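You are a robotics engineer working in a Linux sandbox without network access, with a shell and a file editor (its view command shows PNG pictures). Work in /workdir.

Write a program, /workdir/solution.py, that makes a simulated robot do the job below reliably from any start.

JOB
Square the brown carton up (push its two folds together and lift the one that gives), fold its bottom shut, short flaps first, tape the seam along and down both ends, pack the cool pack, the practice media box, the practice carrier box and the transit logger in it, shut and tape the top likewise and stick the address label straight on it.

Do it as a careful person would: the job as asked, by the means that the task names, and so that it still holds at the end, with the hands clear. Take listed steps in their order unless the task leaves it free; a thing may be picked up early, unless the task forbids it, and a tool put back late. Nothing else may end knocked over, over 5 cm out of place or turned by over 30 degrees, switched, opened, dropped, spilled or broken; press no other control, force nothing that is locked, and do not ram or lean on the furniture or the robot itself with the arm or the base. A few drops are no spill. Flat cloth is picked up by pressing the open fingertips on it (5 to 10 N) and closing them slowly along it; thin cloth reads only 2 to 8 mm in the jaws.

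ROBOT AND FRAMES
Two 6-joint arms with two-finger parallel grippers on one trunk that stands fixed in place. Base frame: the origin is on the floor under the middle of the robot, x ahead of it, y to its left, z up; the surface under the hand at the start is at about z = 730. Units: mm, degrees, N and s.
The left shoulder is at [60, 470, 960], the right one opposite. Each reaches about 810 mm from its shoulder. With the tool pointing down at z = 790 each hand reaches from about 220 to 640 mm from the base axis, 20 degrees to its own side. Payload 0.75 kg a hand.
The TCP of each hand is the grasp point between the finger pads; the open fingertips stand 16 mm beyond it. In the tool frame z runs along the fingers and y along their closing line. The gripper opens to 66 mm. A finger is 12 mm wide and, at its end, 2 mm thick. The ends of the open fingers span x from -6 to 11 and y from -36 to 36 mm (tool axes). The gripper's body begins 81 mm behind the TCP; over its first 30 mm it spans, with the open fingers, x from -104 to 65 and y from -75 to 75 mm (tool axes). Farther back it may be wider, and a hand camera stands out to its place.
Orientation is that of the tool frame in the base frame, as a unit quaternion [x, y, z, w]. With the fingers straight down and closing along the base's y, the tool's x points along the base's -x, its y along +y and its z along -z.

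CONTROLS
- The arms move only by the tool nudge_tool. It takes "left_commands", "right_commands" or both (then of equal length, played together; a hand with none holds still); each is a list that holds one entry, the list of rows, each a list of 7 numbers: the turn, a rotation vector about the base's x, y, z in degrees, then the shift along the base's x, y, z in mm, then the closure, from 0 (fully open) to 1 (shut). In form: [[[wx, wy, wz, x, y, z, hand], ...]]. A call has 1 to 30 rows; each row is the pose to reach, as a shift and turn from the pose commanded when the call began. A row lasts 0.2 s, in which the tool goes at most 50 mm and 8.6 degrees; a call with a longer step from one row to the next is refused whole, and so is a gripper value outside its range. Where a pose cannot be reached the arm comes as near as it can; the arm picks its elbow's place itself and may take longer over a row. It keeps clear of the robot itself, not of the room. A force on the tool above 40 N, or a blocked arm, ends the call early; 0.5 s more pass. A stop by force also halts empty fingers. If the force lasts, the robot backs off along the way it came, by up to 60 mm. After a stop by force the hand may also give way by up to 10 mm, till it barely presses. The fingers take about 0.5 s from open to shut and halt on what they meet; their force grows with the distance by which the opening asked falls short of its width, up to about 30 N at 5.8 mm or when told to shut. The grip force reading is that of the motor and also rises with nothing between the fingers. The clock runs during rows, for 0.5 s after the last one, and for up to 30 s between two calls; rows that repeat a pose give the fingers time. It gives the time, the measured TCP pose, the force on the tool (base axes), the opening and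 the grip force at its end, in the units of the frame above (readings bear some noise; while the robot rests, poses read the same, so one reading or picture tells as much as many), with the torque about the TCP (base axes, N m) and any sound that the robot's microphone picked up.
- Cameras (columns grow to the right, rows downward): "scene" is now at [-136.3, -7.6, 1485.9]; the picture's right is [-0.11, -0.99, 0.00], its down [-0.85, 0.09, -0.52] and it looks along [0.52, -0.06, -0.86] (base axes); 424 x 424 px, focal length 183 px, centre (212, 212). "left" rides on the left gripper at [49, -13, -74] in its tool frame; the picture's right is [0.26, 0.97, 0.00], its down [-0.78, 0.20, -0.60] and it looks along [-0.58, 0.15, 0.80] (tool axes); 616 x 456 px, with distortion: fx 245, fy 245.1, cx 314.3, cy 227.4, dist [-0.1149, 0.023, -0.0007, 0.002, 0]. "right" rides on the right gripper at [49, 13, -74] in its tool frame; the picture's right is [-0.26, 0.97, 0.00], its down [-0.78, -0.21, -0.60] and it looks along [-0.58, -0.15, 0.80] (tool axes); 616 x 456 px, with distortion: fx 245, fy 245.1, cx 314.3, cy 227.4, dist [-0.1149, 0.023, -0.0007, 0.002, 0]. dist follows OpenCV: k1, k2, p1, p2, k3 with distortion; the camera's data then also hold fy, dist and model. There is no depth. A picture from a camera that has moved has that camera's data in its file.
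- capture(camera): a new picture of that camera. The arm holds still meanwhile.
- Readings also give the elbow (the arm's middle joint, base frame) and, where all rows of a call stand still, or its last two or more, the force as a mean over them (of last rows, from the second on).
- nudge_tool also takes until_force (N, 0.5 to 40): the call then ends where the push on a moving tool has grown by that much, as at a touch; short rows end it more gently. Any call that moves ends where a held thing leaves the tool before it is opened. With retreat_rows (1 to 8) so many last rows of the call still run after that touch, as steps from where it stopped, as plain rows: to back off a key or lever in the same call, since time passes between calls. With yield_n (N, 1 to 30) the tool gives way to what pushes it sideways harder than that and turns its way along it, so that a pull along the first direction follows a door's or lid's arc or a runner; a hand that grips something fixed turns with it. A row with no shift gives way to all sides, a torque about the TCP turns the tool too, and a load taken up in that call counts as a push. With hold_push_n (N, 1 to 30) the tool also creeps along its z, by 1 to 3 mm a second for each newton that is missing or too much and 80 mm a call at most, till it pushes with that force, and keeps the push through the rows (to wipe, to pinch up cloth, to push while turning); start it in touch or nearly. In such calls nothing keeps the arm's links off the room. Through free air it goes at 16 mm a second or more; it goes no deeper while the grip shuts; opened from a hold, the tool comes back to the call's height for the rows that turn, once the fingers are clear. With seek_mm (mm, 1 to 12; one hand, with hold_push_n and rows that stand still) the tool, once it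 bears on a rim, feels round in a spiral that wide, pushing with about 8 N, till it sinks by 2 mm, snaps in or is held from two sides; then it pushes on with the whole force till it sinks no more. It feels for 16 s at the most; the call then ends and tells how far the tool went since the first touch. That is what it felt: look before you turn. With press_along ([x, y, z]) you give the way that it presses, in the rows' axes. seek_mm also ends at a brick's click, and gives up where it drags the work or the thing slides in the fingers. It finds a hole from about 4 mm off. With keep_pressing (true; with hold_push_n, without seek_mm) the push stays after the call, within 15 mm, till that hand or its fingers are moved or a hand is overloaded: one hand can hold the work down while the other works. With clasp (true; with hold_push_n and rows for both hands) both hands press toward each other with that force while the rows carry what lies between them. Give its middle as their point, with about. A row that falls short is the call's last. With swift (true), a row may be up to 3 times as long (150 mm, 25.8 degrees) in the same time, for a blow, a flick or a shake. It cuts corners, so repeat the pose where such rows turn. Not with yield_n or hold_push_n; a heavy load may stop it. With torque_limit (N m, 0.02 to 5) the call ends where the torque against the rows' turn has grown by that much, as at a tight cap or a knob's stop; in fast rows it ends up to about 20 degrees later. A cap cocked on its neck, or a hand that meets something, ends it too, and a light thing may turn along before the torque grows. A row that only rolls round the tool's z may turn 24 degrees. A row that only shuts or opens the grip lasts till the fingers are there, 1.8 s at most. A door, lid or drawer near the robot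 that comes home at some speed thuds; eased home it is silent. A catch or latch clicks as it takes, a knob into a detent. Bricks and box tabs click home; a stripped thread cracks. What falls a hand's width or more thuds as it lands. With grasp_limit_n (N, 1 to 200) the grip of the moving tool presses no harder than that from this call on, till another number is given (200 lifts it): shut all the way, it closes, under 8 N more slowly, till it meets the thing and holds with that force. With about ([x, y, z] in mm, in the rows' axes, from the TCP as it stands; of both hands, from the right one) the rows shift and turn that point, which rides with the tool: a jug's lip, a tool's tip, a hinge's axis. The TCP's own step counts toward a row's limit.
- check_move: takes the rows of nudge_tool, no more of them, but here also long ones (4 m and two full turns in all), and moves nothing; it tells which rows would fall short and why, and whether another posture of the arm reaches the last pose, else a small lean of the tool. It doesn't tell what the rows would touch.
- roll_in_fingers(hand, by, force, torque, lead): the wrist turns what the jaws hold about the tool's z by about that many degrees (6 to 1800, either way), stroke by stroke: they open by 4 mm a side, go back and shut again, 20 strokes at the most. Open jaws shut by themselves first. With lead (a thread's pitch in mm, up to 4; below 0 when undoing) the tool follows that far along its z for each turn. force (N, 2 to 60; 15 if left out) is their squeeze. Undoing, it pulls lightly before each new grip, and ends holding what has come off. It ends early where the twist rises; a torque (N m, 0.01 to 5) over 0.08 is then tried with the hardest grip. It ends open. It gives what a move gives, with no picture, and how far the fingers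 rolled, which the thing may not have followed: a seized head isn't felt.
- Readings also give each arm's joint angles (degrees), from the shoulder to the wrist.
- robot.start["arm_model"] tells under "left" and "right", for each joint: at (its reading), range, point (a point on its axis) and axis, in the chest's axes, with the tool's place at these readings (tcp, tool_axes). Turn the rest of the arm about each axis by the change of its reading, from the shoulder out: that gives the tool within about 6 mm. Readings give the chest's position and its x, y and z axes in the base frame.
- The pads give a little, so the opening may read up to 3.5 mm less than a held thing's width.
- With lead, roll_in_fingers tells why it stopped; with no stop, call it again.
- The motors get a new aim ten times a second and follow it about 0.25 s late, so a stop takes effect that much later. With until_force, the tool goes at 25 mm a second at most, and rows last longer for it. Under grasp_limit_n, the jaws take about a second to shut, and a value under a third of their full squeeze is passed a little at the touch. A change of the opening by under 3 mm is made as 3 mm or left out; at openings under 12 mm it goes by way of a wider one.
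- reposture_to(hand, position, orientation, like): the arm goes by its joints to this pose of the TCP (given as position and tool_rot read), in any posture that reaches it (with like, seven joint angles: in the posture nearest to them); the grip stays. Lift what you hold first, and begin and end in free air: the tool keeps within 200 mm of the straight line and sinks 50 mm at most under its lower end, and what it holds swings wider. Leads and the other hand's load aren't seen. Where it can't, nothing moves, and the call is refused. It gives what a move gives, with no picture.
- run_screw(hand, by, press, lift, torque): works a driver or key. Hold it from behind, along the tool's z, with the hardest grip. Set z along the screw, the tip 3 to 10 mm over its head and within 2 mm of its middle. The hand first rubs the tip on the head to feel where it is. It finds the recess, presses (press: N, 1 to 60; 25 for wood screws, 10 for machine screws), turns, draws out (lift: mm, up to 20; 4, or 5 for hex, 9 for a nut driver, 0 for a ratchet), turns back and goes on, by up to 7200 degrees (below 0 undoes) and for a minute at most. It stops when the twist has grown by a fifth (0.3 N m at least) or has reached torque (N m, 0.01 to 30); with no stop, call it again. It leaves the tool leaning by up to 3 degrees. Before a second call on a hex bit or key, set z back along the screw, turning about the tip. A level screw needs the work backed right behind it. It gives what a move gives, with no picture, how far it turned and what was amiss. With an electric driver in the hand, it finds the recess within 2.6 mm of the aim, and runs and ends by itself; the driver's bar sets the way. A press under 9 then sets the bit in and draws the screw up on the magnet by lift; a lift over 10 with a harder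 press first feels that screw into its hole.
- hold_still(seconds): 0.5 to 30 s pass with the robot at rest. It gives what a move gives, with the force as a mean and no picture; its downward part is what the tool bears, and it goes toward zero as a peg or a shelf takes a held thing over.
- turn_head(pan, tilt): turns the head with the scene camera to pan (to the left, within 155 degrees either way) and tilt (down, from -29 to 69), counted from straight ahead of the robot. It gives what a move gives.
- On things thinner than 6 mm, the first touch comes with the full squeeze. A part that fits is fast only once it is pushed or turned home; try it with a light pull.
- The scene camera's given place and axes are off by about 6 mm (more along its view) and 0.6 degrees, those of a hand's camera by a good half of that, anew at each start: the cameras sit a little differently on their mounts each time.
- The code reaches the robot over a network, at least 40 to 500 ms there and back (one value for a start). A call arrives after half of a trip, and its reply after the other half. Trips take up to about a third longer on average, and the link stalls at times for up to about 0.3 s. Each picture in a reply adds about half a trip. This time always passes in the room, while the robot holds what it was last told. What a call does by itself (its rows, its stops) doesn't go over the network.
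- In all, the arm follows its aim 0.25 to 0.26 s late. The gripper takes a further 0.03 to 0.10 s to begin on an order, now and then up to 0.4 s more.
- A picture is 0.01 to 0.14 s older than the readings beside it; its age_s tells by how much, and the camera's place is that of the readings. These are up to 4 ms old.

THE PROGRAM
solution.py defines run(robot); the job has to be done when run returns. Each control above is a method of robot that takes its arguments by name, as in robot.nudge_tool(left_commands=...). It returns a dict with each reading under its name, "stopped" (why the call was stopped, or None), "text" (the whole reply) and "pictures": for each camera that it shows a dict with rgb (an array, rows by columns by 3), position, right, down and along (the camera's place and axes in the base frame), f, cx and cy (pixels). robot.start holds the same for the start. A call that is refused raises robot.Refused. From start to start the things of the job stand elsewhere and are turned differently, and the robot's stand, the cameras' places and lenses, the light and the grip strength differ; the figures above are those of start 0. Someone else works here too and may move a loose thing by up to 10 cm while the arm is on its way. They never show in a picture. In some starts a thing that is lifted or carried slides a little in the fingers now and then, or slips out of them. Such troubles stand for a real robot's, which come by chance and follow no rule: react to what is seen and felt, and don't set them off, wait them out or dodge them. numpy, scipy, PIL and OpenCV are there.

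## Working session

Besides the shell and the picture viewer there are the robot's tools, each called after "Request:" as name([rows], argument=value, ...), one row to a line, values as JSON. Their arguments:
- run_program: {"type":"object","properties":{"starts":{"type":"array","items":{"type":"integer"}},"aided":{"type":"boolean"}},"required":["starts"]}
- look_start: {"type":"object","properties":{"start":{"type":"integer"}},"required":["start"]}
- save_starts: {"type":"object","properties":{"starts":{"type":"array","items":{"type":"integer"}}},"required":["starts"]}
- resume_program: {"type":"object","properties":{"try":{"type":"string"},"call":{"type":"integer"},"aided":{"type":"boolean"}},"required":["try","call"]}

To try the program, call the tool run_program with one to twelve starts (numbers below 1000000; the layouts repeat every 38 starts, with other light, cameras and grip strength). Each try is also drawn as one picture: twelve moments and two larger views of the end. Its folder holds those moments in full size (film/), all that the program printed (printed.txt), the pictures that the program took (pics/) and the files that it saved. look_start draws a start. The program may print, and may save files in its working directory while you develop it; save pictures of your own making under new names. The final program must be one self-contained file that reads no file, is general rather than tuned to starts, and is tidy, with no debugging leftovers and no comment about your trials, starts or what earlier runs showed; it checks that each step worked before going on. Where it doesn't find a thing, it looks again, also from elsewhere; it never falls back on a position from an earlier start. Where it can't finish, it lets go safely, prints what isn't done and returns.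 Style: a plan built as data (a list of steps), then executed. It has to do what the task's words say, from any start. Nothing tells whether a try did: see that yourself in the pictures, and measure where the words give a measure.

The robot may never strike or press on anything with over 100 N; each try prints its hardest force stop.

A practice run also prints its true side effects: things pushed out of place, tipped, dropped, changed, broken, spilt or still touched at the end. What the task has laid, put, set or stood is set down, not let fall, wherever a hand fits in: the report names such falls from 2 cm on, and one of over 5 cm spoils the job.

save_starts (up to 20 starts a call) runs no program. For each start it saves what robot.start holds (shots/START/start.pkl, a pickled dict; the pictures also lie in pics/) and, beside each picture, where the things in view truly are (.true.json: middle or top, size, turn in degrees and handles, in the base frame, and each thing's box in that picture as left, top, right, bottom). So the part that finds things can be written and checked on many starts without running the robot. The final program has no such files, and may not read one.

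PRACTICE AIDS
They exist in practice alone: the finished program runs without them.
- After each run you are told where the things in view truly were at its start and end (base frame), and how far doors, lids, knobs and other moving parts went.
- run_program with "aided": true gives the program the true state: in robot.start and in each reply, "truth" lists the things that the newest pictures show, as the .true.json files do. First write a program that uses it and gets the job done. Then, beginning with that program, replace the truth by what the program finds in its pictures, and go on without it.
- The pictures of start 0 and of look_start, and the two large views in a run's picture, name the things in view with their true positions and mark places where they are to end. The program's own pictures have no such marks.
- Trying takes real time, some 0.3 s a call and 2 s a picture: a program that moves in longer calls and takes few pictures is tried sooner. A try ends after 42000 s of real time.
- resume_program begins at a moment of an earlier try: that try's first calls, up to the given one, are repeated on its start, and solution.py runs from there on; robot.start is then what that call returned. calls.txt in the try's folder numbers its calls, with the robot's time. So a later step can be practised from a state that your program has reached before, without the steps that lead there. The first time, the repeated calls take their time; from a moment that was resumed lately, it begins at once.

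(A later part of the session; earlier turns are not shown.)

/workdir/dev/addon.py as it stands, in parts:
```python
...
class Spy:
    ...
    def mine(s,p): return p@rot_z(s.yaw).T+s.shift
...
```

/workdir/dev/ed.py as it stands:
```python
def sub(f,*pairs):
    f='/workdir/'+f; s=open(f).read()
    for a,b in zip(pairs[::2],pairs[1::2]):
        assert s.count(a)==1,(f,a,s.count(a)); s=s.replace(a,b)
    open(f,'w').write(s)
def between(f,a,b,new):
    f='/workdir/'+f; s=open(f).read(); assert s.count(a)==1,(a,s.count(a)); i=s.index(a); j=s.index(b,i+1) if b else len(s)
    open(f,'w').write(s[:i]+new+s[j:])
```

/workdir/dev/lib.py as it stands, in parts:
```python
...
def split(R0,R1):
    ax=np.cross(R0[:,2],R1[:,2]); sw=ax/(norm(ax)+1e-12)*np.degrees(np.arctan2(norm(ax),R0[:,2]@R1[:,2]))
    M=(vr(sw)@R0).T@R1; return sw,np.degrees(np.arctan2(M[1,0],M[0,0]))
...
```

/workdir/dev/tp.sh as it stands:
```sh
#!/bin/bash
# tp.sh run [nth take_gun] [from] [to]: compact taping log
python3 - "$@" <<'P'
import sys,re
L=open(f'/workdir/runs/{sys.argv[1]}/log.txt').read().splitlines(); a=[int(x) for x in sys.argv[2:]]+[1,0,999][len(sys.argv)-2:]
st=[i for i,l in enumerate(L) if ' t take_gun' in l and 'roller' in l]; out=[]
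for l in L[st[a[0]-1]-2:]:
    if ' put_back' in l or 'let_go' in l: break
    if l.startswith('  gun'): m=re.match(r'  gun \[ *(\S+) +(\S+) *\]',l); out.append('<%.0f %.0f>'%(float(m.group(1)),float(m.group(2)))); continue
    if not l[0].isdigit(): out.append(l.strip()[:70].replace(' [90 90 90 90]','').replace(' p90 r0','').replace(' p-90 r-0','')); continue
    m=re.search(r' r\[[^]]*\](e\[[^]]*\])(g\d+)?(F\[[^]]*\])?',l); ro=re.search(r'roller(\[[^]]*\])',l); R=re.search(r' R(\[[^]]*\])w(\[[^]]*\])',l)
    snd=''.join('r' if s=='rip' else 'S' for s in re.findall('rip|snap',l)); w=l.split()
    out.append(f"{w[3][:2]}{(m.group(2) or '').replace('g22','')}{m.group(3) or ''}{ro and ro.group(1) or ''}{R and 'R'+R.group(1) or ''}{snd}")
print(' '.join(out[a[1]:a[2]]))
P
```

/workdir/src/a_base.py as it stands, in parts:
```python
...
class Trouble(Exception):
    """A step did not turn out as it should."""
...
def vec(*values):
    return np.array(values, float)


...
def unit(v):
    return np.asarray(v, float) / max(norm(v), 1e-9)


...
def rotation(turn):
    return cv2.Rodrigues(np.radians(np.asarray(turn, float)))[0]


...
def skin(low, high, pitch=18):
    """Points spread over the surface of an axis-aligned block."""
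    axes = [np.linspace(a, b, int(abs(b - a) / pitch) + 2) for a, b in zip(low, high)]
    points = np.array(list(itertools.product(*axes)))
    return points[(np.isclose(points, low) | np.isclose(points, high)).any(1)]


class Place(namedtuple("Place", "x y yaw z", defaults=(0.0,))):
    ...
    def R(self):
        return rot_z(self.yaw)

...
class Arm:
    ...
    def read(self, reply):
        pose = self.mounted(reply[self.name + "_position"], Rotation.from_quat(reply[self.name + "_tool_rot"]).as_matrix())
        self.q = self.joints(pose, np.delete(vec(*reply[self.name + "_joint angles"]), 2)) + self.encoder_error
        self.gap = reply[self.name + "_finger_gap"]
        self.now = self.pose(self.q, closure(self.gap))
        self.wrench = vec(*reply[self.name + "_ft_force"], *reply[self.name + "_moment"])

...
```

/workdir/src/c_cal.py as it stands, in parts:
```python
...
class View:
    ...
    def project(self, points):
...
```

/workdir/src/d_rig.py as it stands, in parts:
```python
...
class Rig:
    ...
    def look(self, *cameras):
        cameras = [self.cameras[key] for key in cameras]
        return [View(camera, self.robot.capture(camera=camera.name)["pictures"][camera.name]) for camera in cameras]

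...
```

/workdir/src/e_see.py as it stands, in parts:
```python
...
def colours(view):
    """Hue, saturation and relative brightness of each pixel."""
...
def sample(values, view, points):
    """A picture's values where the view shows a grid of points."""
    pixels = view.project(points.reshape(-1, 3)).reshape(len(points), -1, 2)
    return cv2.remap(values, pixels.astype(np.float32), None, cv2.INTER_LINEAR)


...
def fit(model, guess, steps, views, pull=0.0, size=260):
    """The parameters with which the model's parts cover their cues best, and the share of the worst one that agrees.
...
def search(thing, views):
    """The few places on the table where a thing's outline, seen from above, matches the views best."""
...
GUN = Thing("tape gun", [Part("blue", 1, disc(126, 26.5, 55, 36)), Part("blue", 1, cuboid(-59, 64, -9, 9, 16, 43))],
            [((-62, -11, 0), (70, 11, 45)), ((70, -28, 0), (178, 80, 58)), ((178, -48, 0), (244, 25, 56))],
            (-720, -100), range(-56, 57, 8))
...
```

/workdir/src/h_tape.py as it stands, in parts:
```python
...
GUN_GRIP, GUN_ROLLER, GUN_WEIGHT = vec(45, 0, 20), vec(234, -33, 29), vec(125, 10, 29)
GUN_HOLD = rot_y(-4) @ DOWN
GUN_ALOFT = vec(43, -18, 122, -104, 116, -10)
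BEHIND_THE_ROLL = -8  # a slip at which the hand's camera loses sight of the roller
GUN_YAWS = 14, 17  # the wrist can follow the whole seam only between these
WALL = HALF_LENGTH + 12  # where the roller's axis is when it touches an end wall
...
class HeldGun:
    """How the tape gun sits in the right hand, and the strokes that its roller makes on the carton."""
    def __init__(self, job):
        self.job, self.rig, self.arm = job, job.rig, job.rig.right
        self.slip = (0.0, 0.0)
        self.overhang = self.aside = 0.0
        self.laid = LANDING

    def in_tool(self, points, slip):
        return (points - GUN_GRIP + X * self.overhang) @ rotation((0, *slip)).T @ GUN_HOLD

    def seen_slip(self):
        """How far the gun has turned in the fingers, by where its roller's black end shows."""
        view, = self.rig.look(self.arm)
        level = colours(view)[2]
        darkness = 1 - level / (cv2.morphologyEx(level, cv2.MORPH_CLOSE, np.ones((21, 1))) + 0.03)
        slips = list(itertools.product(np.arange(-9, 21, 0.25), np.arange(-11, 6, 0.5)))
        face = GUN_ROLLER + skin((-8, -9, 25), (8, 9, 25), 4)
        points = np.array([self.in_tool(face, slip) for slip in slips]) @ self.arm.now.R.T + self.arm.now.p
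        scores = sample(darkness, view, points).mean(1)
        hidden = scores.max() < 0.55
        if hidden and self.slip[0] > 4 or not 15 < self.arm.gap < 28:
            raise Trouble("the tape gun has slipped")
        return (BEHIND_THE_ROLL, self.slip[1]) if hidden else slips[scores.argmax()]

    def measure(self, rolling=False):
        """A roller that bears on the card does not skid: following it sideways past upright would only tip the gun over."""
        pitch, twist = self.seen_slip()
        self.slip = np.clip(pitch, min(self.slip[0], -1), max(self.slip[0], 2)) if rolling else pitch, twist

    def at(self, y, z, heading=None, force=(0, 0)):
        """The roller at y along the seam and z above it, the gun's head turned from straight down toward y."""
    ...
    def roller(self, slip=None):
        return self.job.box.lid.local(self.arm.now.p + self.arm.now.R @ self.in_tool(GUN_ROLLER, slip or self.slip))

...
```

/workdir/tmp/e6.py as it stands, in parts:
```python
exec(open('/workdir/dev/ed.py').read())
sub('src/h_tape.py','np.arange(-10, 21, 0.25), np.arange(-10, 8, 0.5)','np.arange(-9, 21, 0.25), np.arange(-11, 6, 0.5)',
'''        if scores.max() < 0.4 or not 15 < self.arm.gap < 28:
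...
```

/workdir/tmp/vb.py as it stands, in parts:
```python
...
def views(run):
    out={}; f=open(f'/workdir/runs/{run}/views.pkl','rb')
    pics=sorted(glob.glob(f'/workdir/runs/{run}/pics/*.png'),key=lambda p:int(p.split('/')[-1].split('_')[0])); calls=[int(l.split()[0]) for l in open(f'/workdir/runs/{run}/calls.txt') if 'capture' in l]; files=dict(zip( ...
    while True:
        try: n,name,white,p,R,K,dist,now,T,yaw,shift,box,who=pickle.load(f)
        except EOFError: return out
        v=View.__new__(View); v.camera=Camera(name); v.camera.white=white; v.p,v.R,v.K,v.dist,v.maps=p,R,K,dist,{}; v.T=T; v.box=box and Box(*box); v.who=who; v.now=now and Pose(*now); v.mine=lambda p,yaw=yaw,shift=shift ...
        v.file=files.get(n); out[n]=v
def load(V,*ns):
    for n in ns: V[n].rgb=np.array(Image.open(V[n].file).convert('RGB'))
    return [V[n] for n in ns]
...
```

```bash
cd /workdir && sed -n 300,349p runs/100_start17/log.txt | grep -A40 "take_gun" | grep "  gun\|up_the\|take_gun" | cut -c1-210 | sed 's/ l\[[^]]*\]e\[[^]]*\]//' | tail -20 | head -12; sed -n 200,268p runs/100_start17/log.txt | grep -n "  gun" | tail -16 | cut -c1-80 | tr '\n' ';'
```

```text
464 757 s take_gun:1665F[-1 3 22] r[463 -451 46]e[0 -1 0]g38  
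465 759 m take_gun:1665 r[462 -453 7]e[1 -2 3]g38  
469 762 s take_gun:1665F[0 4 22] r[466 -452 6]e[4 -1 2]g38  
470 764 m take_gun:1669 r[465 -450 6]e[4 1 2]g22  
  gun [0.5 2. ] [1 7 -2] T[-2 0 7 1 1]
473 774 m take_gun:1677F[-1 4 23] r[180 -411 282]e[0 1 2]g22  roller[-256 -251 -70] 
475 783 t take_gun:1678F[0 4 23] r[317 -487 530]e[1 -1 0]g22  roller[-28 -316 317] 
  gun [4.2 1. ] [1 3 -14] T[0 3 4 6 -1]
479 795 m up_the_end:1574F[0 4 22] r[12 -182 141]e[2 -1 2]g22  roller[3 -141 -48] 
480 796 s up_the_end:1575 r[10 -181 138]e[0 0 0]g22b[1 0 7 -2 6 1]  roller[1 -142 -50] 
481 799 m up_the_end:1576 r[8 -153 139]e[-1 11 1]g22b[1 0 7 -2 6 1]  roller[-2 -114 -49] 
482 802 m up_the_end:1577 r[7 -150 179]e[-2 13 -2]g22b[1 0 7 -2 6 1]  roller[-4 -108 -9] 
26:  gun [0.2 2. ] [5 7 -1] T[3 1 9 3 2];29:  gun [1.  0.5] [5 2 -3] T[3 0 10 4 0];32:  gun [0.8 0. ] [4 0 -3] T[3 0 10 4 -1];34:  gun [ 0.5 -0.5] [4 -2 -2] T[3 0 10 3 -1];36:  gun [-0.2 -1.5] [3 -5 1] T[2 0 10 2 -2];38:  gun [-1.2 -3. ] [2 -10 4] T[2 -1 11 1 -3];43:  gun [ 0.  -0.5] [4 -2 0] T[4 1 11 2 -1];47:  gun [-0.8 -0.5] [4 -2 3] T[4 1 11 1 -1];49:  gun [-1.5  0.5] [4 2 5] T[4 0 10 1 0];51:  gun [-2.  2.] [5 7 7] T[2 0 10 0 1];54:  gun [-2.8  0. ] [4 0 9] T[3 0 11 0 0];57:  gun [-2.8 -0.5] [3 -2 9] T[2 -1 11 0 -1];59:  gun [-2.8 -0.5] [3 -2 9] T[3 0 11 0 -1];61:  gun [-4.2 -2. ] [2 -7 14] T[2 -1 11 -2 -2];63:  gun [-4.  -2.5] [2 -8 13] T[3 -1 11 -2 -2];65:  gun [-4.  -4.5] [0 -15 13] T[3 -1 11 -2 -5];
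```

```bash
cd /workdir && cat > dev/fw.py <<'E'
import sys,re,glob
for pat in sys.argv[1:]:
  for f in sorted(glob.glob(f'/workdir/runs/{pat}*/log.txt')):
    L=open(f).read().splitlines()
    for i,l in enumerate(L):
        if ' t take_gun' in l and 'roller' in l:
            g0=[x for x in L[i-3:i] if x.startswith('  gun')]; g=[x for x in L[i:i+5] if x.startswith('  gun')]; ups=[]
            for x in L[i:i+25]:
                if ' m up_the_end' in x:
                    m=re.search(r' r\[[^]]*\]e\[\S+ (\S+) \S+\](g\d+)?.*roller\[(\S+) (\S+) (\S+)\]',x)
                    if float(m.group(4))>-135: ups.append('y%s F%.1f%s%s'%(m.group(4),8-0.3*float(m.group(1)),m.group(2),'r'*x.count('rip')))
            T=lambda g:g and re.sub(r'.*T','T',g[0]) if g and 'T' in g[0] else '-'
            print(f.split('/')[-2][1:].replace('_start','/'),re.search(r' r\[[^]]*\]e\[[^]]*\](g\d+)',l).group(1),T(g0),T(g),' '.join(ups))
E
python3 dev/fw.py 098 099 100; grep -n "^GUN = " -A6 src/e_see.py | cut -c1-200
```

```text
98/11 g22 T[-2 0 9 0 1] T[1 1 6 8 0] y-121 F5.9g22r y-119 F5.6g22rr
98/12 g22 T[2 0 9 -1 0] T[4 0 6 9 0] y-119 F5.3g22 y-115 F5.0g22r
98/12 g22 T[3 0 10 0 0] T[5 0 7 10 0] y-120 F5.9g22r y-117 F5.6g22 y-114 F5.3g22 y-109 F4.1g23rr
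98/12 g22 T[1 0 10 -1 -1] T[3 0 7 10 0] y-118 F5.6g22 y-116 F5.3g22 y-115 F5.6g22 y-113 F5.3g22 y-112 F5.6g22 y-108 F5.0g23r
98/15 g22 T[-1 -1 9 0 0] T[-1 0 7 5 0] y-120 F5.6g22r y-116 F5.0g22rr
98/4 g20 T[-1 -1 10 0 0] T[1 4 9 10 -2] y-119 F5.6g20r y-117 F4.4g20rr
98/4 g22 T[0 -1 8 0 0] T[-1 3 5 -1 0] y-120 F5.9g22r y-116 F4.7g22rr
98/4 g20 T[-3 -1 9 1 1] T[-2 2 8 1 1] y-125 F6.5g20r y-121 F5.3g21rr
98/9 g22 T[-2 1 9 0 0] - 
98/9 g22 T[0 1 9 0 -1] T[5 -1 3 0 0] y-117 F5.3g22 y-111 F3.8g23 y-112 F5.0g23 y-108 F4.1g23 y-111 F5.6g23 y-106 F4.1g23
98/9 g22 T[-1 0 8 0 -1] - 
99/11 g21 T[1 -1 9 0 0] T[3 2 7 11 0] y-116 F5.3g22 y-115 F4.7g22rr
99/12 g22 T[-1 0 9 0 0] T[1 0 6 7 1] y-119 F5.6g22r y-115 F5.0g22rr
99/12 g22 T[0 0 10 0 0] T[1 1 7 9 0] y-119 F5.6g22r y-113 F4.4g23r
99/12 g22 T[1 0 9 0 0] T[2 0 6 8 0] y-118 F5.3g22 y-114 F5.0g23r
99/13 g22 T[2 0 10 0 0] T[-1 -1 6 5 0] y-122 F6.2g22r y-120 F5.9g22rr
99/13 g22 T[2 0 10 0 0] T[0 0 7 1 0] y-121 F5.6g22r y-118 F4.7g22rr
99/15 g22 T[1 -1 9 0 0] T[-1 0 7 4 0] y-121 F5.9g22r y-117 F5.0g22rr
99/15 g22 T[3 0 9 0 0] T[2 0 7 4 0] y-123 F6.2g22 y-119 F5.3g22rr
99/15 g22 T[2 0 10 0 0] T[2 0 7 5 0] y-123 F6.5g22 y-118 F5.3g22rr
99/16 g22 T[-8 1 7 1 2] T[-3 1 5 7 -1] y-118 F5.6g22r y-111 F4.1g23rr
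99/16 g22 T[-4 1 7 1 0] T[-1 1 5 1 0] y-119 F5.6g22r y-114 F5.0g23r
99/16 g22 T[-3 1 7 1 1] T[1 2 4 6 0] y-118 F5.3g22r y-115 F4.7g23rr
99/17 g22 T[-3 0 7 1 0] T[1 3 3 5 -1] y-117 F5.9g22 y-113 F5.0g23 y-111 F5.3g23 y-107 F4.1g23 y-110 F5.6g23 y-105 F4.4g23
99/5 g22 T[1 1 9 0 0] T[0 -2 7 6 0] y-121 F5.9g22r y-115 F4.7g22rr
99/5 g22 T[2 1 9 0 0] T[3 -2 7 6 0] y-121 F5.9g22 y-115 F4.7g22rr
99/5 g22 T[3 1 9 0 -1] T[4 -2 7 5 0] y-122 F6.2g22 y-119 F5.6g22r
00/11 g21 T[-1 0 10 0 0] T[3 1 8 12 1] y-115 F5.3g22 y-113 F4.7g22r
00/11 g20 T[0 0 10 0 0] T[2 1 10 5 0] y-120 F5.9g20r y-119 F5.3g20rrr
00/14 g22 T[-4 -2 7 0 0] T[0 4 4 5 0] y-118 F5.3g22r y-115 F4.7g22rr
00/14 g20 T[-3 -1 9 0 -1] T[-1 2 7 -1 0] y-123 F6.2g20r y-121 F5.0g20r
00/14 g22 T[-4 -1 8 0 0] T[1 4 6 6 0] y-112 F4.4g22 y-111 F3.8g22rr
00/15 g22 T[2 -2 9 0 0] T[2 1 8 4 -1] y-123 F5.9g22 y-119 F5.0g22rr
00/15 g22 T[0 -2 9 0 -1] T[0 2 7 4 0] y-119 F5.6g22r y-117 F5.0g22rr
00/15 g22 T[2 -2 10 0 0] T[1 1 8 4 0] y-121 F6.2g22r y-120 F5.3g22rrr
00/17 g19 T[-1 0 9 0 0] T[4 2 9 8 -1] y-121 F5.6g20 y-118 F5.3g20rr
00/17 g22 T[-2 0 7 1 1] T[0 3 4 6 -1] y-114 F4.7g22 y-108 F4.1g22 y-108 F4.4g22 y-105 F3.8g22 y-106 F5.0g22 y-104 F4.4g22
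00/17 g20 T[-4 0 9 0 1] T[-1 1 9 2 0] y-118 F5.0g20r y-114 F4.4g21r
244:GUN = Thing("tape gun", [Part("blue", 1, disc(126, 26.5, 55, 36)), Part("blue", 1, cuboid(-59, 64, -9, 9, 16, 43))],
245-            [((-62, -11, 0), (70, 11, 45)), ((70, -28, 0), (178, 80, 58)), ((178, -48, 0), (244, 25, 56))],
246-            (-720, -100), range(-56, 57, 8))
247-LABEL = Thing("address label",
248-              [Part("blue", 2, rectangle(41, 57, -38, 38, 76), due=0.7), Part("print", 0.5, rectangle(-48, -30, -24, 24, 76), due=0.7),
249-               Part("light", 0.5, np.vstack([rectangle(-25, 41, -38, 38, 76), rectangle(-25, 82, 38, 58, 76),
250-                                             rectangle(-25, 82, -58, -38, 76), rectangle(60, 82, -38, 38, 76)]), 3)],
```

```bash
cd /workdir; for a in "14 1" "15 2"; do set -- $a; dev/tp.sh 100_start$1 $2 | sed 's/g2[0-9]//g; s/ do.*//; s/ ru\[[^]]*\]//g' | cut -c1-900; done; cat > tmp/g1.py <<'E'
exec(open('/workdir/tmp/vb.py').read())
import re
ims=[]
for run,k in (('100_start14',0),('100_start11',0),('100_start17',0),('100_start15',0)):
    L=open(f'runs/{run}/log.txt').read().splitlines(); V=views(run)
    idx=[i for i,l in enumerate(L) if re.match(r'  gun \[ *\S+ +5.5',l) and 'down_the' in L[i-1]]
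    c=int(L[idx[k]-1].split()[0]); n=min(n for n in V if n>=c and V[n].camera.name=='right'); print(run,L[idx[k]],n)
    p=max(m for m in V if m<n and V[m].camera.name=='right')
    col=[]
    for m in (p,n):
        v,=load(V,m); pt=v.project((((GUN_ROLLER+Z*25-GUN_GRIP)@GUN_HOLD)@v.now.R.T+v.now.p)[None])[0].astype(int)
        im=np.pad(v.rgb,((80,80),(80,80),(0,0)))[pt[1]+30:pt[1]+130,pt[0]+10:pt[0]+150]; col.append(cv2.resize(im,None,fx=2,fy=2,interpolation=cv2.INTER_CUBIC)[::-1,::-1])
    ims.append(np.vstack(col))
Image.fromarray(np.hstack(ims)).save('tmp/m.png')
E
python3 tmp/g1.py
```

```text
<0 0> ta[-233 -270 -69] ta[-5 -313 329] ta[3 -145 60] <3 1> up[3 -141 -47] up[0 -141 -51] up[-2 -118 -49]r up[-4 -115 -8]rr la[-2 -123 27] la[-1 -100 25] <6 0> la[1 -100 24] la[-1 -100 22] la[3 -99 13]r <4 -1> ro[0 -92 13] <3 -2> ro[-1 -73 11]rr <1 -2> ro[0 -57 12] <-0 -2> ro[0 -53 12] <-2 -2> ro[2 -41 12]r <-3 -2> ro[0 -26 12]r <-4 -2> ro[0 -27 11] <-4 -2> ro[3 -9 11]r <-6 -1> ro[2 8 10]r <-8 -1> ro[1 28 9] <-8 -1> ro[0 48 8] la[-4 49 25] la[-6 -31 23] <-8 -1> la[-5 -31 22] la[-5 -31 22] la[-3 -33 11]r <-8 -1> ro[-3 -33 11] <-8 -1> ro[-2 -16 11]r <-8 -1> ro[-2 4 11]rr <-8 -1> ro[-3 23 11]r <-8 -1> ro[-3 42 11]r <-8 -1> ro[-3 61 10]r <-8 -1> ro[-3 82 9]r <-8 -1> ro[-6 82 9] <-8 -1> ro[-4 84 9] <-8 -1> ro[-6 99 8]
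<0 0> ta[-219 -228 6] ta[-3 -314 402] ta[3 -146 57] <4 0> up[5 -141 -46] up[-1 -141 -51] up[-3 -119 -50]r up[-5 -117 -9]rrr la[-2 -126 25] la[-4 -102 23] <6 2> la[-1 -100 24] la[1 -100 23] la[1 -98 12] <4 0> ro[0 -91 11]r <3 -1> ro[-1 -74 10] <0 -2> ro[0 -56 11]r <-1 -2> ro[1 -54 12] <-2 -2> ro[1 -40 12]r <-2 -2> ro[3 -27 12]r <-3 -2> ro[3 -27 12] <-3 -2> ro[3 -11 11]r <-4 -1> ro[5 6 11]r <-4 -0> ro[2 24 11]r <-5 0> ro[4 41 10] <-8 0> ro[3 59 10]r <-6 1> ro[1 81 9]r <-8 1> ro[-2 81 9] <-8 1> ro[0 82 9] <-8 1> ro[0 99 6]
100_start14   gun [-5.8  5.5] [0 18 19] T[-2 -2 5 -10 -3] 367
100_start11   gun [0.  5.5] [3 18 0] T[-2 0 9 -4 -1] 335
100_start17   gun [-4.2  5.5] [0 18 14] T[-4 -2 10 -6 -3] 646
100_start15   gun [7.  5.5] [1 18 -23] T[-4 -1 10 -14 -5] 708
```

View /workdir/tmp/m.png

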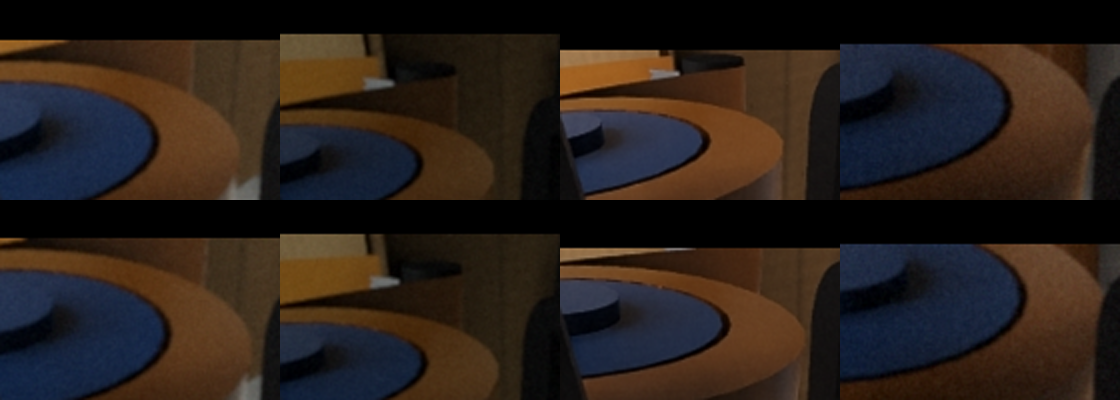

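```bash
cd /workdir && grep -n "class Thing" -A12 src/e_see.py | head -16; cat > tmp/e1.py <<'E'
exec(open('dev/ed.py').read())
f='src/h_tape.py'
between(f,'    def seen_slip(self):','    def measure','''    def seen_slip(self):
        """How far the gun has turned in the fingers: by its hub and, where it is in the picture, by its roller's black end."""
        def placed(points, slip):
            return self.in_tool(points, slip) @ self.arm.now.R.T + self.arm.now.p

        (view,), hub = self.rig.look(self.arm), GUN.parts[0]
        self.hub_slip, agreement = fit(lambda *slip: [hub._replace(faces=placed(hub.faces, slip))], self.hub_slip, (3, 3), [view])
        if agreement < 0.7 or abs(self.hub_slip).max() > 22 or not 15 < self.arm.gap < 28:
            raise Trouble("the tape gun has slipped")
        level = colours(view)[2]
        darkness = 1 - level / (cv2.morphologyEx(level, cv2.MORPH_CLOSE, np.ones((21, 1))) + 0.03)
        errors = self.hub_error + np.array(list(itertools.product(np.arange(-4, 4.1, 0.25), np.arange(-2, 2.1, 0.5))))
        face = GUN_ROLLER + skin((-8, -9, 25), (8, 9, 25), 4)
        scores = sample(darkness, view, np.array([placed(face, self.hub_slip + error) for error in errors])).mean(1)
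        if scores.max() > 0.55:
            self.hub_error = errors[scores.argmax()] * (1, 0)
        self.dbg = agreement, scores.max(), errors[scores.argmax()]
        return self.hub_slip + self.hub_error

''')
sub(f,'''        self.slip = (0.0, 0.0)
''','''        self.slip = self.hub_slip = self.hub_error = np.zeros(2)
''','''BEHIND_THE_ROLL = -8  # a slip at which the hand's camera loses sight of the roller
''','','slip or self.slip','self.slip if slip is None else slip')
E
python3 tmp/e1.py; cat > tmp/g2.py <<'E'
exec(open('/workdir/tmp/vb.py').read())
import types,time
N=types.SimpleNamespace
for run in sys.argv[1:]:
    V=views(run); last=-99; out=[]
    for n in sorted(V):
        v=V[n]
        if v.who[0]!='seen_slip' or 'blue tape gun' not in v.T: continue
        arm=N(now=v.now,gap=22); load(V,n)
        if v.now.p[2]<770: g=HeldGun(N(rig=N(right=0))); out.append([])
        g.arm=arm; g.rig=N(look=lambda a:[v])
        try: s=g.seen_slip()
        except Trouble: s=g.hub_slip; print('slipped',n)
        t=v.T['blue tape gun']; o,c=(GUN_HOLD@v.now.R.T@(v.mine(vec(*p))-v.now.p) for p in (t['handles'][0],t['centre'])); w=np.degrees(np.cross(unit((93,17.5,0)),unit(c-o)))
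        true=c+rotation(w)@vec(141,-50.5,0); est=GUN_HOLD@g.in_tool(GUN_ROLLER,s)
        out[-1].append((*w[1:],*g.hub_slip,*g.dbg[2],*(est-true)[1:],g.dbg[0]*10,g.dbg[1]*10)); v.maps={}; v.rgb=None
    for o in out:
        o=np.array(o); print(run,len(o),'hub-true first',o[0,2:4]-o[0,:2],'rest',(o[1:,2:4]-o[1:,:2]).mean(0),(o[1:,2:4]-o[1:,:2]).std(0),'err0',o[0,4:6],'err',o[1:][o[1:,9]>5.5][:,4:6].mean(0),o[1:][o[1:,9]>5.5][:,4:6].std(0),'roller',o[1:,6:8].mean(0),o[1:,6:8].std(0),'ag %.1f'%o[:,8].min(),'seen',(o[:,9]>5.5).sum())
E
time python3 tmp/g2.py 100_start{11,14,15,17} | sed 's/100_start//; s/  */ /g'
```

```text
208:class Thing:
209-    """A rigid thing on the table: its looks, its bulk (pairs of corners), and where and how turned to seek it."""
210-
211-    likeness = 0.62
212-
213-    def __init__(self, name, parts, bulk, y_range, yaws):
214-        self.name, self.parts, self.bulk, self.y_range, self.yaws = name, parts, bulk, y_range, yaws
215-
216-    def model(self, *place):
217-        return [part._replace(faces=Place(*place).world(part.faces)) for part in self.parts]
218-
219-    def blocks(self, place):
220-        return [Block(place, low, high) for low, high in self.bulk]
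slipped 273
slipped 281
slipped 285
slipped 287
slipped 289
slipped 291
slipped 293
slipped 295
slipped 302
slipped 304
slipped 306
slipped 308
slipped 310
slipped 312
slipped 314
slipped 316
slipped 318
slipped 320
slipped 324
slipped 329
slipped 332
slipped 335
slipped 338
slipped 341
slipped 344
slipped 606
slipped 614
slipped 618
slipped 620
slipped 622
slipped 624
slipped 626
slipped 628
slipped 634
slipped 636
slipped 638
slipped 640
slipped 642
slipped 644
slipped 646
11 26 hub-true first [0.3 0.5] rest [12. 25.] [6.1 1.9] err0 [-0.2 1. ] err [-0.2 1. ] [0. 0.] roller [ 82.8 -39.8] [ 6.6 19.6] ag 9.4 seen 26
11 25 hub-true first [-0.7 1.4] rest [-0.5 12.1] [1. 6.9] err0 [ 0.2 -1. ] err [ 0. -1.2] [0.4 0.5] roller [39.5 0.3] [23.1 3.9] ag 7.0 seen 22
slipped 287
slipped 295
slipped 299
slipped 301
slipped 303
slipped 480Traceback (most recent call last):
  File "/workdir/tmp/g2.py", line 16, in <module>
    out[-1].append((*w[1:],*g.hub_slip,*g.dbg[2],*(est-true)[1:],g.dbg[0]*10,g.dbg[1]*10)); v.maps={}; v.rgb=None
                                        ^^^^^
AttributeError: 'HeldGun' object has no attribute 'dbg'

real	0m3.826s
user	0m3.636s
sys	0m0.337s
```

```bash
cd /workdir && wc src/*.py && cat src/h_tape.py
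```

```text
  282  1559 11612 src/a_base.py
  138   772  6304 src/c_cal.py
  160   962  8267 src/d_rig.py
  310  2039 15677 src/e_see.py
  251  1354 11610 src/f_job.py
  376  2273 18270 src/g_carton.py
  255  1394 11714 src/h_tape.py
  120   587  5078 src/i_label.py
    9    45   728 src/mk.py
   86   397  3418 src/z_plan.py
 1987 11382 92678 total


# ---------------------------------------------------------------- taping

TAPING_SPOT = Place(402, -120, 16)
GUN_GRIP, GUN_ROLLER, GUN_WEIGHT = vec(45, 0, 20), vec(234, -33, 29), vec(125, 10, 29)
GUN_HOLD = rot_y(-4) @ DOWN
GUN_ALOFT = vec(43, -18, 122, -104, 116, -10)
GUN_YAWS = 14, 17  # the wrist can follow the whole seam only between these
WALL = HALF_LENGTH + 12  # where the roller's axis is when it touches an end wall
LANDING = -101  # where it comes down on the top
HEADINGS = (-100, -25, 60, 88, 108, 119), (3, -5, -15, -24, -32, -38)  # places along the seam, and how the gun leans there


class HeldGun:
    """How the tape gun sits in the right hand, and the strokes that its roller makes on the carton."""

    def __init__(self, job):
        self.job, self.rig, self.arm = job, job.rig, job.rig.right
        self.slip = self.hub_slip = self.hub_error = np.zeros(2)
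        self.overhang = self.aside = 0.0
        self.laid = LANDING

    def in_tool(self, points, slip):
        return (points - GUN_GRIP + X * self.overhang) @ rotation((0, *slip)).T @ GUN_HOLD

    def seen_slip(self):
        """How far the gun has turned in the fingers: by its hub and, where it is in the picture, by its roller's black end."""
        def placed(points, slip):
            return self.in_tool(points, slip) @ self.arm.now.R.T + self.arm.now.p

        (view,), hub = self.rig.look(self.arm), GUN.parts[0]
        self.hub_slip, agreement = fit(lambda *slip: [hub._replace(faces=placed(hub.faces, slip))], self.hub_slip, (3, 3), [view])
        if agreement < 0.7 or abs(self.hub_slip).max() > 22 or not 15 < self.arm.gap < 28:
            raise Trouble("the tape gun has slipped")
        level = colours(view)[2]
        darkness = 1 - level / (cv2.morphologyEx(level, cv2.MORPH_CLOSE, np.ones((21, 1))) + 0.03)
        errors = self.hub_error + np.array(list(itertools.product(np.arange(-4, 4.1, 0.25), np.arange(-2, 2.1, 0.5))))
        face = GUN_ROLLER + skin((-8, -9, 25), (8, 9, 25), 4)
        scores = sample(darkness, view, np.array([placed(face, self.hub_slip + error) for error in errors])).mean(1)
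        if scores.max() > 0.55:
            self.hub_error = errors[scores.argmax()] * (1, 0)
        self.dbg = agreement, scores.max(), errors[scores.argmax()]
        return self.hub_slip + self.hub_error

    def measure(self, rolling=False):
        """A roller that bears on the card does not skid: following it sideways past upright would only tip the gun over."""
        pitch, twist = self.seen_slip()
        self.slip = np.clip(pitch, min(self.slip[0], -1), max(self.slip[0], 2)) if rolling else pitch, twist

    def at(self, y, z, heading=None, force=(0, 0)):
        """The roller at y along the seam and z above it, the gun's head turned from straight down toward y."""
        c, s = cos_sin(np.interp(y, *HEADINGS) if heading is None else heading)
        lid, righting = self.job.box.lid, rot_y(np.clip(self.slip[0], -4, 6) - self.slip[0])
        R = rot_z(np.clip(lid.yaw, *GUN_YAWS) - lid.yaw) @ frame(-X, (0, s, -c)) @ righting @ GUN_HOLD
        return {self.arm: lid.pose((self.aside, y, z), R, self.in_tool(GUN_ROLLER, self.slip), (0, *force), SHUT)}

    def roller(self, slip=None):
        return self.job.box.lid.local(self.arm.now.p + self.arm.now.R @ self.in_tool(GUN_ROLLER, self.slip if slip is None else slip))

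    def lay(self, *stations, **pace):
        """Move, and tell whether tape was heard to come off the roll."""
        before = self.rig.heard.count("rip")
        self.rig.move(*stations, **pace)
        return self.rig.heard.count("rip") > before

    def insist(self, stroke, *arguments):
        """Make a stroke, if need be again and a little to either side, till it lays tape."""
        for attempt, self.aside in enumerate((self.aside, -4, 4)):
            with contextlib.suppress(Overload):
                if stroke(attempt, *arguments):
                    return
        raise Trouble("no tape comes off the gun")

    def up_the_end(self, attempt):
        self.rig.move(self.at(-WALL - 16, -50), speed=12, turn=3)
        self.rig.settle(self.arm, within=3, tries=2)
        self.rig.move(self.at(2 + 4 * attempt - WALL, -50, force=(8, 0)), speed=3)
        return self.lay(self.at(2 + 4 * attempt - WALL, -8, force=(8, 0)), speed=4)

    def land(self, y):
        self.rig.move(self.at(self.roller()[1], 27), speed=6, turn=3)
        self.rig.move(self.at(y, 25), speed=8, turn=3)
        self.measure()
        self.rig.move(self.at(y, 22), speed=5, turn=3)
        self.rig.settle(self.arm, tries=2)
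        self.rig.move(self.at(y, 12, force=(0.5, -8)), speed=3)

    def roll(self, end):
        """Roll along the top for as long as tape comes. The pressure is reckoned anew from the height felt on the way."""
        start = self.roller()[1]
        for y in np.linspace(start, end, int(abs(end - start) / 22) + 2):
            self.measure(rolling=True)
            _, felt, z = self.roller()
            if self.lay(self.at(y, np.clip(z, 6, 20), force=(1.5, -9)), speed=5, turn=2):
                self.laid = self.roller()[1]
            if self.roller()[1] < (felt + y) / 2 - 8:
                raise Trouble("the roller is caught")
            if self.roller()[1] > self.laid + 33:
                return False
        return True

    def along_the_top(self, attempt, end):
        if attempt:
            self.land(max(self.laid - 40, LANDING))
        return self.roll(end)

    def down_the_end(self, attempt):
        """Just below the corner the roller is drawn against the wall till the gun is seen to give in the fingers."""
        if attempt:
            self.withdraw()
            self.land(70)
        self.roll(108)
        self.rig.move(self.at(118, 12, force=(1.5, -6)), self.at(WALL + 2, 9, -42, (1, -1)), speed=3, turn=2)
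        self.measure()
        z, push = -14, 1
        self.rig.move(self.at(WALL + 6, z, -45), speed=4, turn=2)
        height = self.roller()[2]
        for _ in range(6):
            z, push = z + np.clip(-9 - height, -8, 4), push + 1.5
            self.rig.move(self.at(WALL - 2, z, -49, (-push, 0)), speed=3, turn=2)
            slip = self.seen_slip()
            height = self.roller(slip)[2]
            if height > 2:
                return False
            if slip[1] < self.slip[1] - 2.2 - attempt:
                break
        stroke = (self.at(WALL - 2, z - height - depth, -54, (-push - 1, -1)) for depth in (28, 56))
        return self.lay(*stroke, speed=4, turn=1.5) and self.roller(self.seen_slip())[2] < -42

    def withdraw(self):
        """Take the roller off the wall that it may be on, and up."""
        _, y, z = self.roller()
        if z < 10 and abs(y) > 100:
            y = np.sign(y) * (WALL + 10)
        self.rig.move(self.at(y, z), self.at(y, max(z, 32)), speed=6, turn=2)

    def cut(self):
        """Tip the blade against the tape and draw the gun away."""
        z = self.roller()[2]
        self.rig.move(self.at(WALL - 5, z, -34, (-7, 0)), speed=3, turn=2)
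        self.rig.move(self.at(WALL + 16, z + 5), self.at(WALL + 16, 45), self.at(0, 70), self.at(-145, 60), speed=14, turn=3)


def gun_way(job, place):
    """Stations by which the gun leaves the table. It is tipped onto its head, for held level it would swivel in the fingers."""
    arm, blocks = job.rig.right, job.obstacles()

    def tipped(angle, aside):
        c, s = cos_sin(angle)
        foot = place.toward(Place(255, place.y + aside, 0), angle / 72)
        return foot.pose(GUN_GRIP * (1, 1, c) + Z * 204 * s, rot_y(angle) @ GUN_HOLD, grip=SHUT)

    def room(way):
        return min(block.gap(arm.surface(pose)) for pose in way[3:] for block in blocks)

    way = max(([tipped(angle, aside) for angle in range(8, 73, 8)] for aside in range(-30, 76, 15)), key=room)
    return [{arm: pose} for pose in (*way, way[-1].shifted((-105, 0, 86)), arm.pose(GUN_ALOFT, SHUT))]


def take_gun(job):
    rig, arm = job.rig, job.rig.right

    def hand(place, lift=0.0):
        return {arm: place.pose(GUN_GRIP + Z * lift, GUN_HOLD, grip=closure(38))}

    place = job.approach(GUN, *(lambda place, lift=lift: hand(place, lift) for lift in (95, 42, 0)), within=1.5)
    if arm.miss() > 6:
        raise Trouble("the fingers do not get down round the tape gun's handle")
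    pose = arm.goal
    rig.move({arm: pose.gripping(SHUT)}, hold=3)
    del job.places[GUN]
    job.held[arm] = GUN, place, pose
    gun = HeldGun(job)
    gun.measure()
    arm.carried = gun.in_tool(np.vstack([skin(*block, pitch=45) for block in GUN.bulk]), gun.slip)
    arm.load = (4.5, gun.in_tool(GUN_WEIGHT, gun.slip))
    *tipping, aloft = gun_way(job, place)
    rig.move(*tipping, speed=11, turn=3)
    rig.travel(aloft, [], speed=14, turn=4)
    return gun


def put_back(job, arm):
    thing, place, pose = job.held[arm]
    way = gun_way(job, place)[::-1] if thing is GUN else [{arm: pose.shifted(Z * 65).gripping(SHUT)}]
    job.travel(way[0], speed=16, turn=4)
    if thing is GUN:
        job.rig.travel(way[1], [], speed=16, turn=4)
        job.rig.move(*way[2:], speed=11, turn=3)
    set_down(job, arm, pose)
    job.places[thing] = place


def bare_spots(box, views):
    """The spots along the seam and down both ends where the card shows no stronger colour than beside them."""
    spots = [(views, y, 0) for y in range(-102, 103, 12)]
    spots += [([view], side * HALF_LENGTH, -depth) for view, side in zip(views[1:], (1, -1)) for depth in (12, 22, 32, 40)]

    def taped(view, y, z):
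        on, beside = (np.median(sample(colours(view)[1], view, box.lid.world([[(side * x, y, z) for x in xs] for side in (1, -1)])))
                      for xs in ((8, 12, 16), (33, 38, 43)))
        return on > 1.2 * beside

    return [(y, z) for witnesses, y, z in spots if not any(taped(view, y, z) for view in witnesses)]


def tape_seam(job):
    """The left hand holds the flaps shut while the right one runs the gun up one end, along the seam and down the other."""
    rig, (left, right) = job.rig, job.rig.arms

    def astride(box, z, press=0.0):
        middle = FLAP / 2 * (cos_sin(box.near)[1] - cos_sin(box.far)[1]) * min(z / 50, 1)
        return {left: box.lid.tip((middle, 70, z), rot_z(-8) @ sideways(left, 28), -Z * press)}

    def on_far_flap(z, press=0.0):
        return {left: job.box.lid.tip((60, 92, z), rot_z(-42) @ sideways(left, 68), -Z * press, SHUT)}

    def run_the_gun():
        gun.measure()
        gun.insist(gun.up_the_end)
        rig.move(gun.at(-WALL - 3, 10, force=(3, 1)), gun.at(-WALL, 26), speed=5)
        gun.land(LANDING)
        gun.insist(gun.along_the_top, -62)
        gun.overhang = np.clip(gun.roller()[2] - 12, -10, 15)
        gun.insist(gun.along_the_top, -25)
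        rig.move(astride(job.box, 45), speed=6)
        rig.move(on_far_flap(35), speed=15)
        rig.settle(left, tries=2)
        rig.move(on_far_flap(0, 12), speed=5)
        gun.insist(gun.along_the_top, 92)
        gun.insist(gun.down_the_end)
        gun.cut()

    slide_box(job, TAPING_SPOT, 12)
    job.park(right)
    box = job.approach(None, lambda box: astride(box, 95))
    rig.move(astride(box, 62), speed=20)
    rig.settle(left, tries=2)
    rig.move(astride(box, 0, 10), speed=6)
    job.box = box._replace(**dict.fromkeys(FLAPS, 90))
    job.see_box()
    gun = take_gun(job)
    job.travel(gun.at(-145, 55), speed=14, turn=3.5)
    try:
        run_the_gun()
    except Trouble:
        gun.withdraw()
        raise
    rig.move(on_far_flap(50), speed=8)
    put_back(job, right)
    views = inspect(job)
    if bare_spots(job.box, views):
        raise Trouble("the tape has gaps")
    job.box = job.box._replace(**dict.fromkeys(FLAPS, 90))
```

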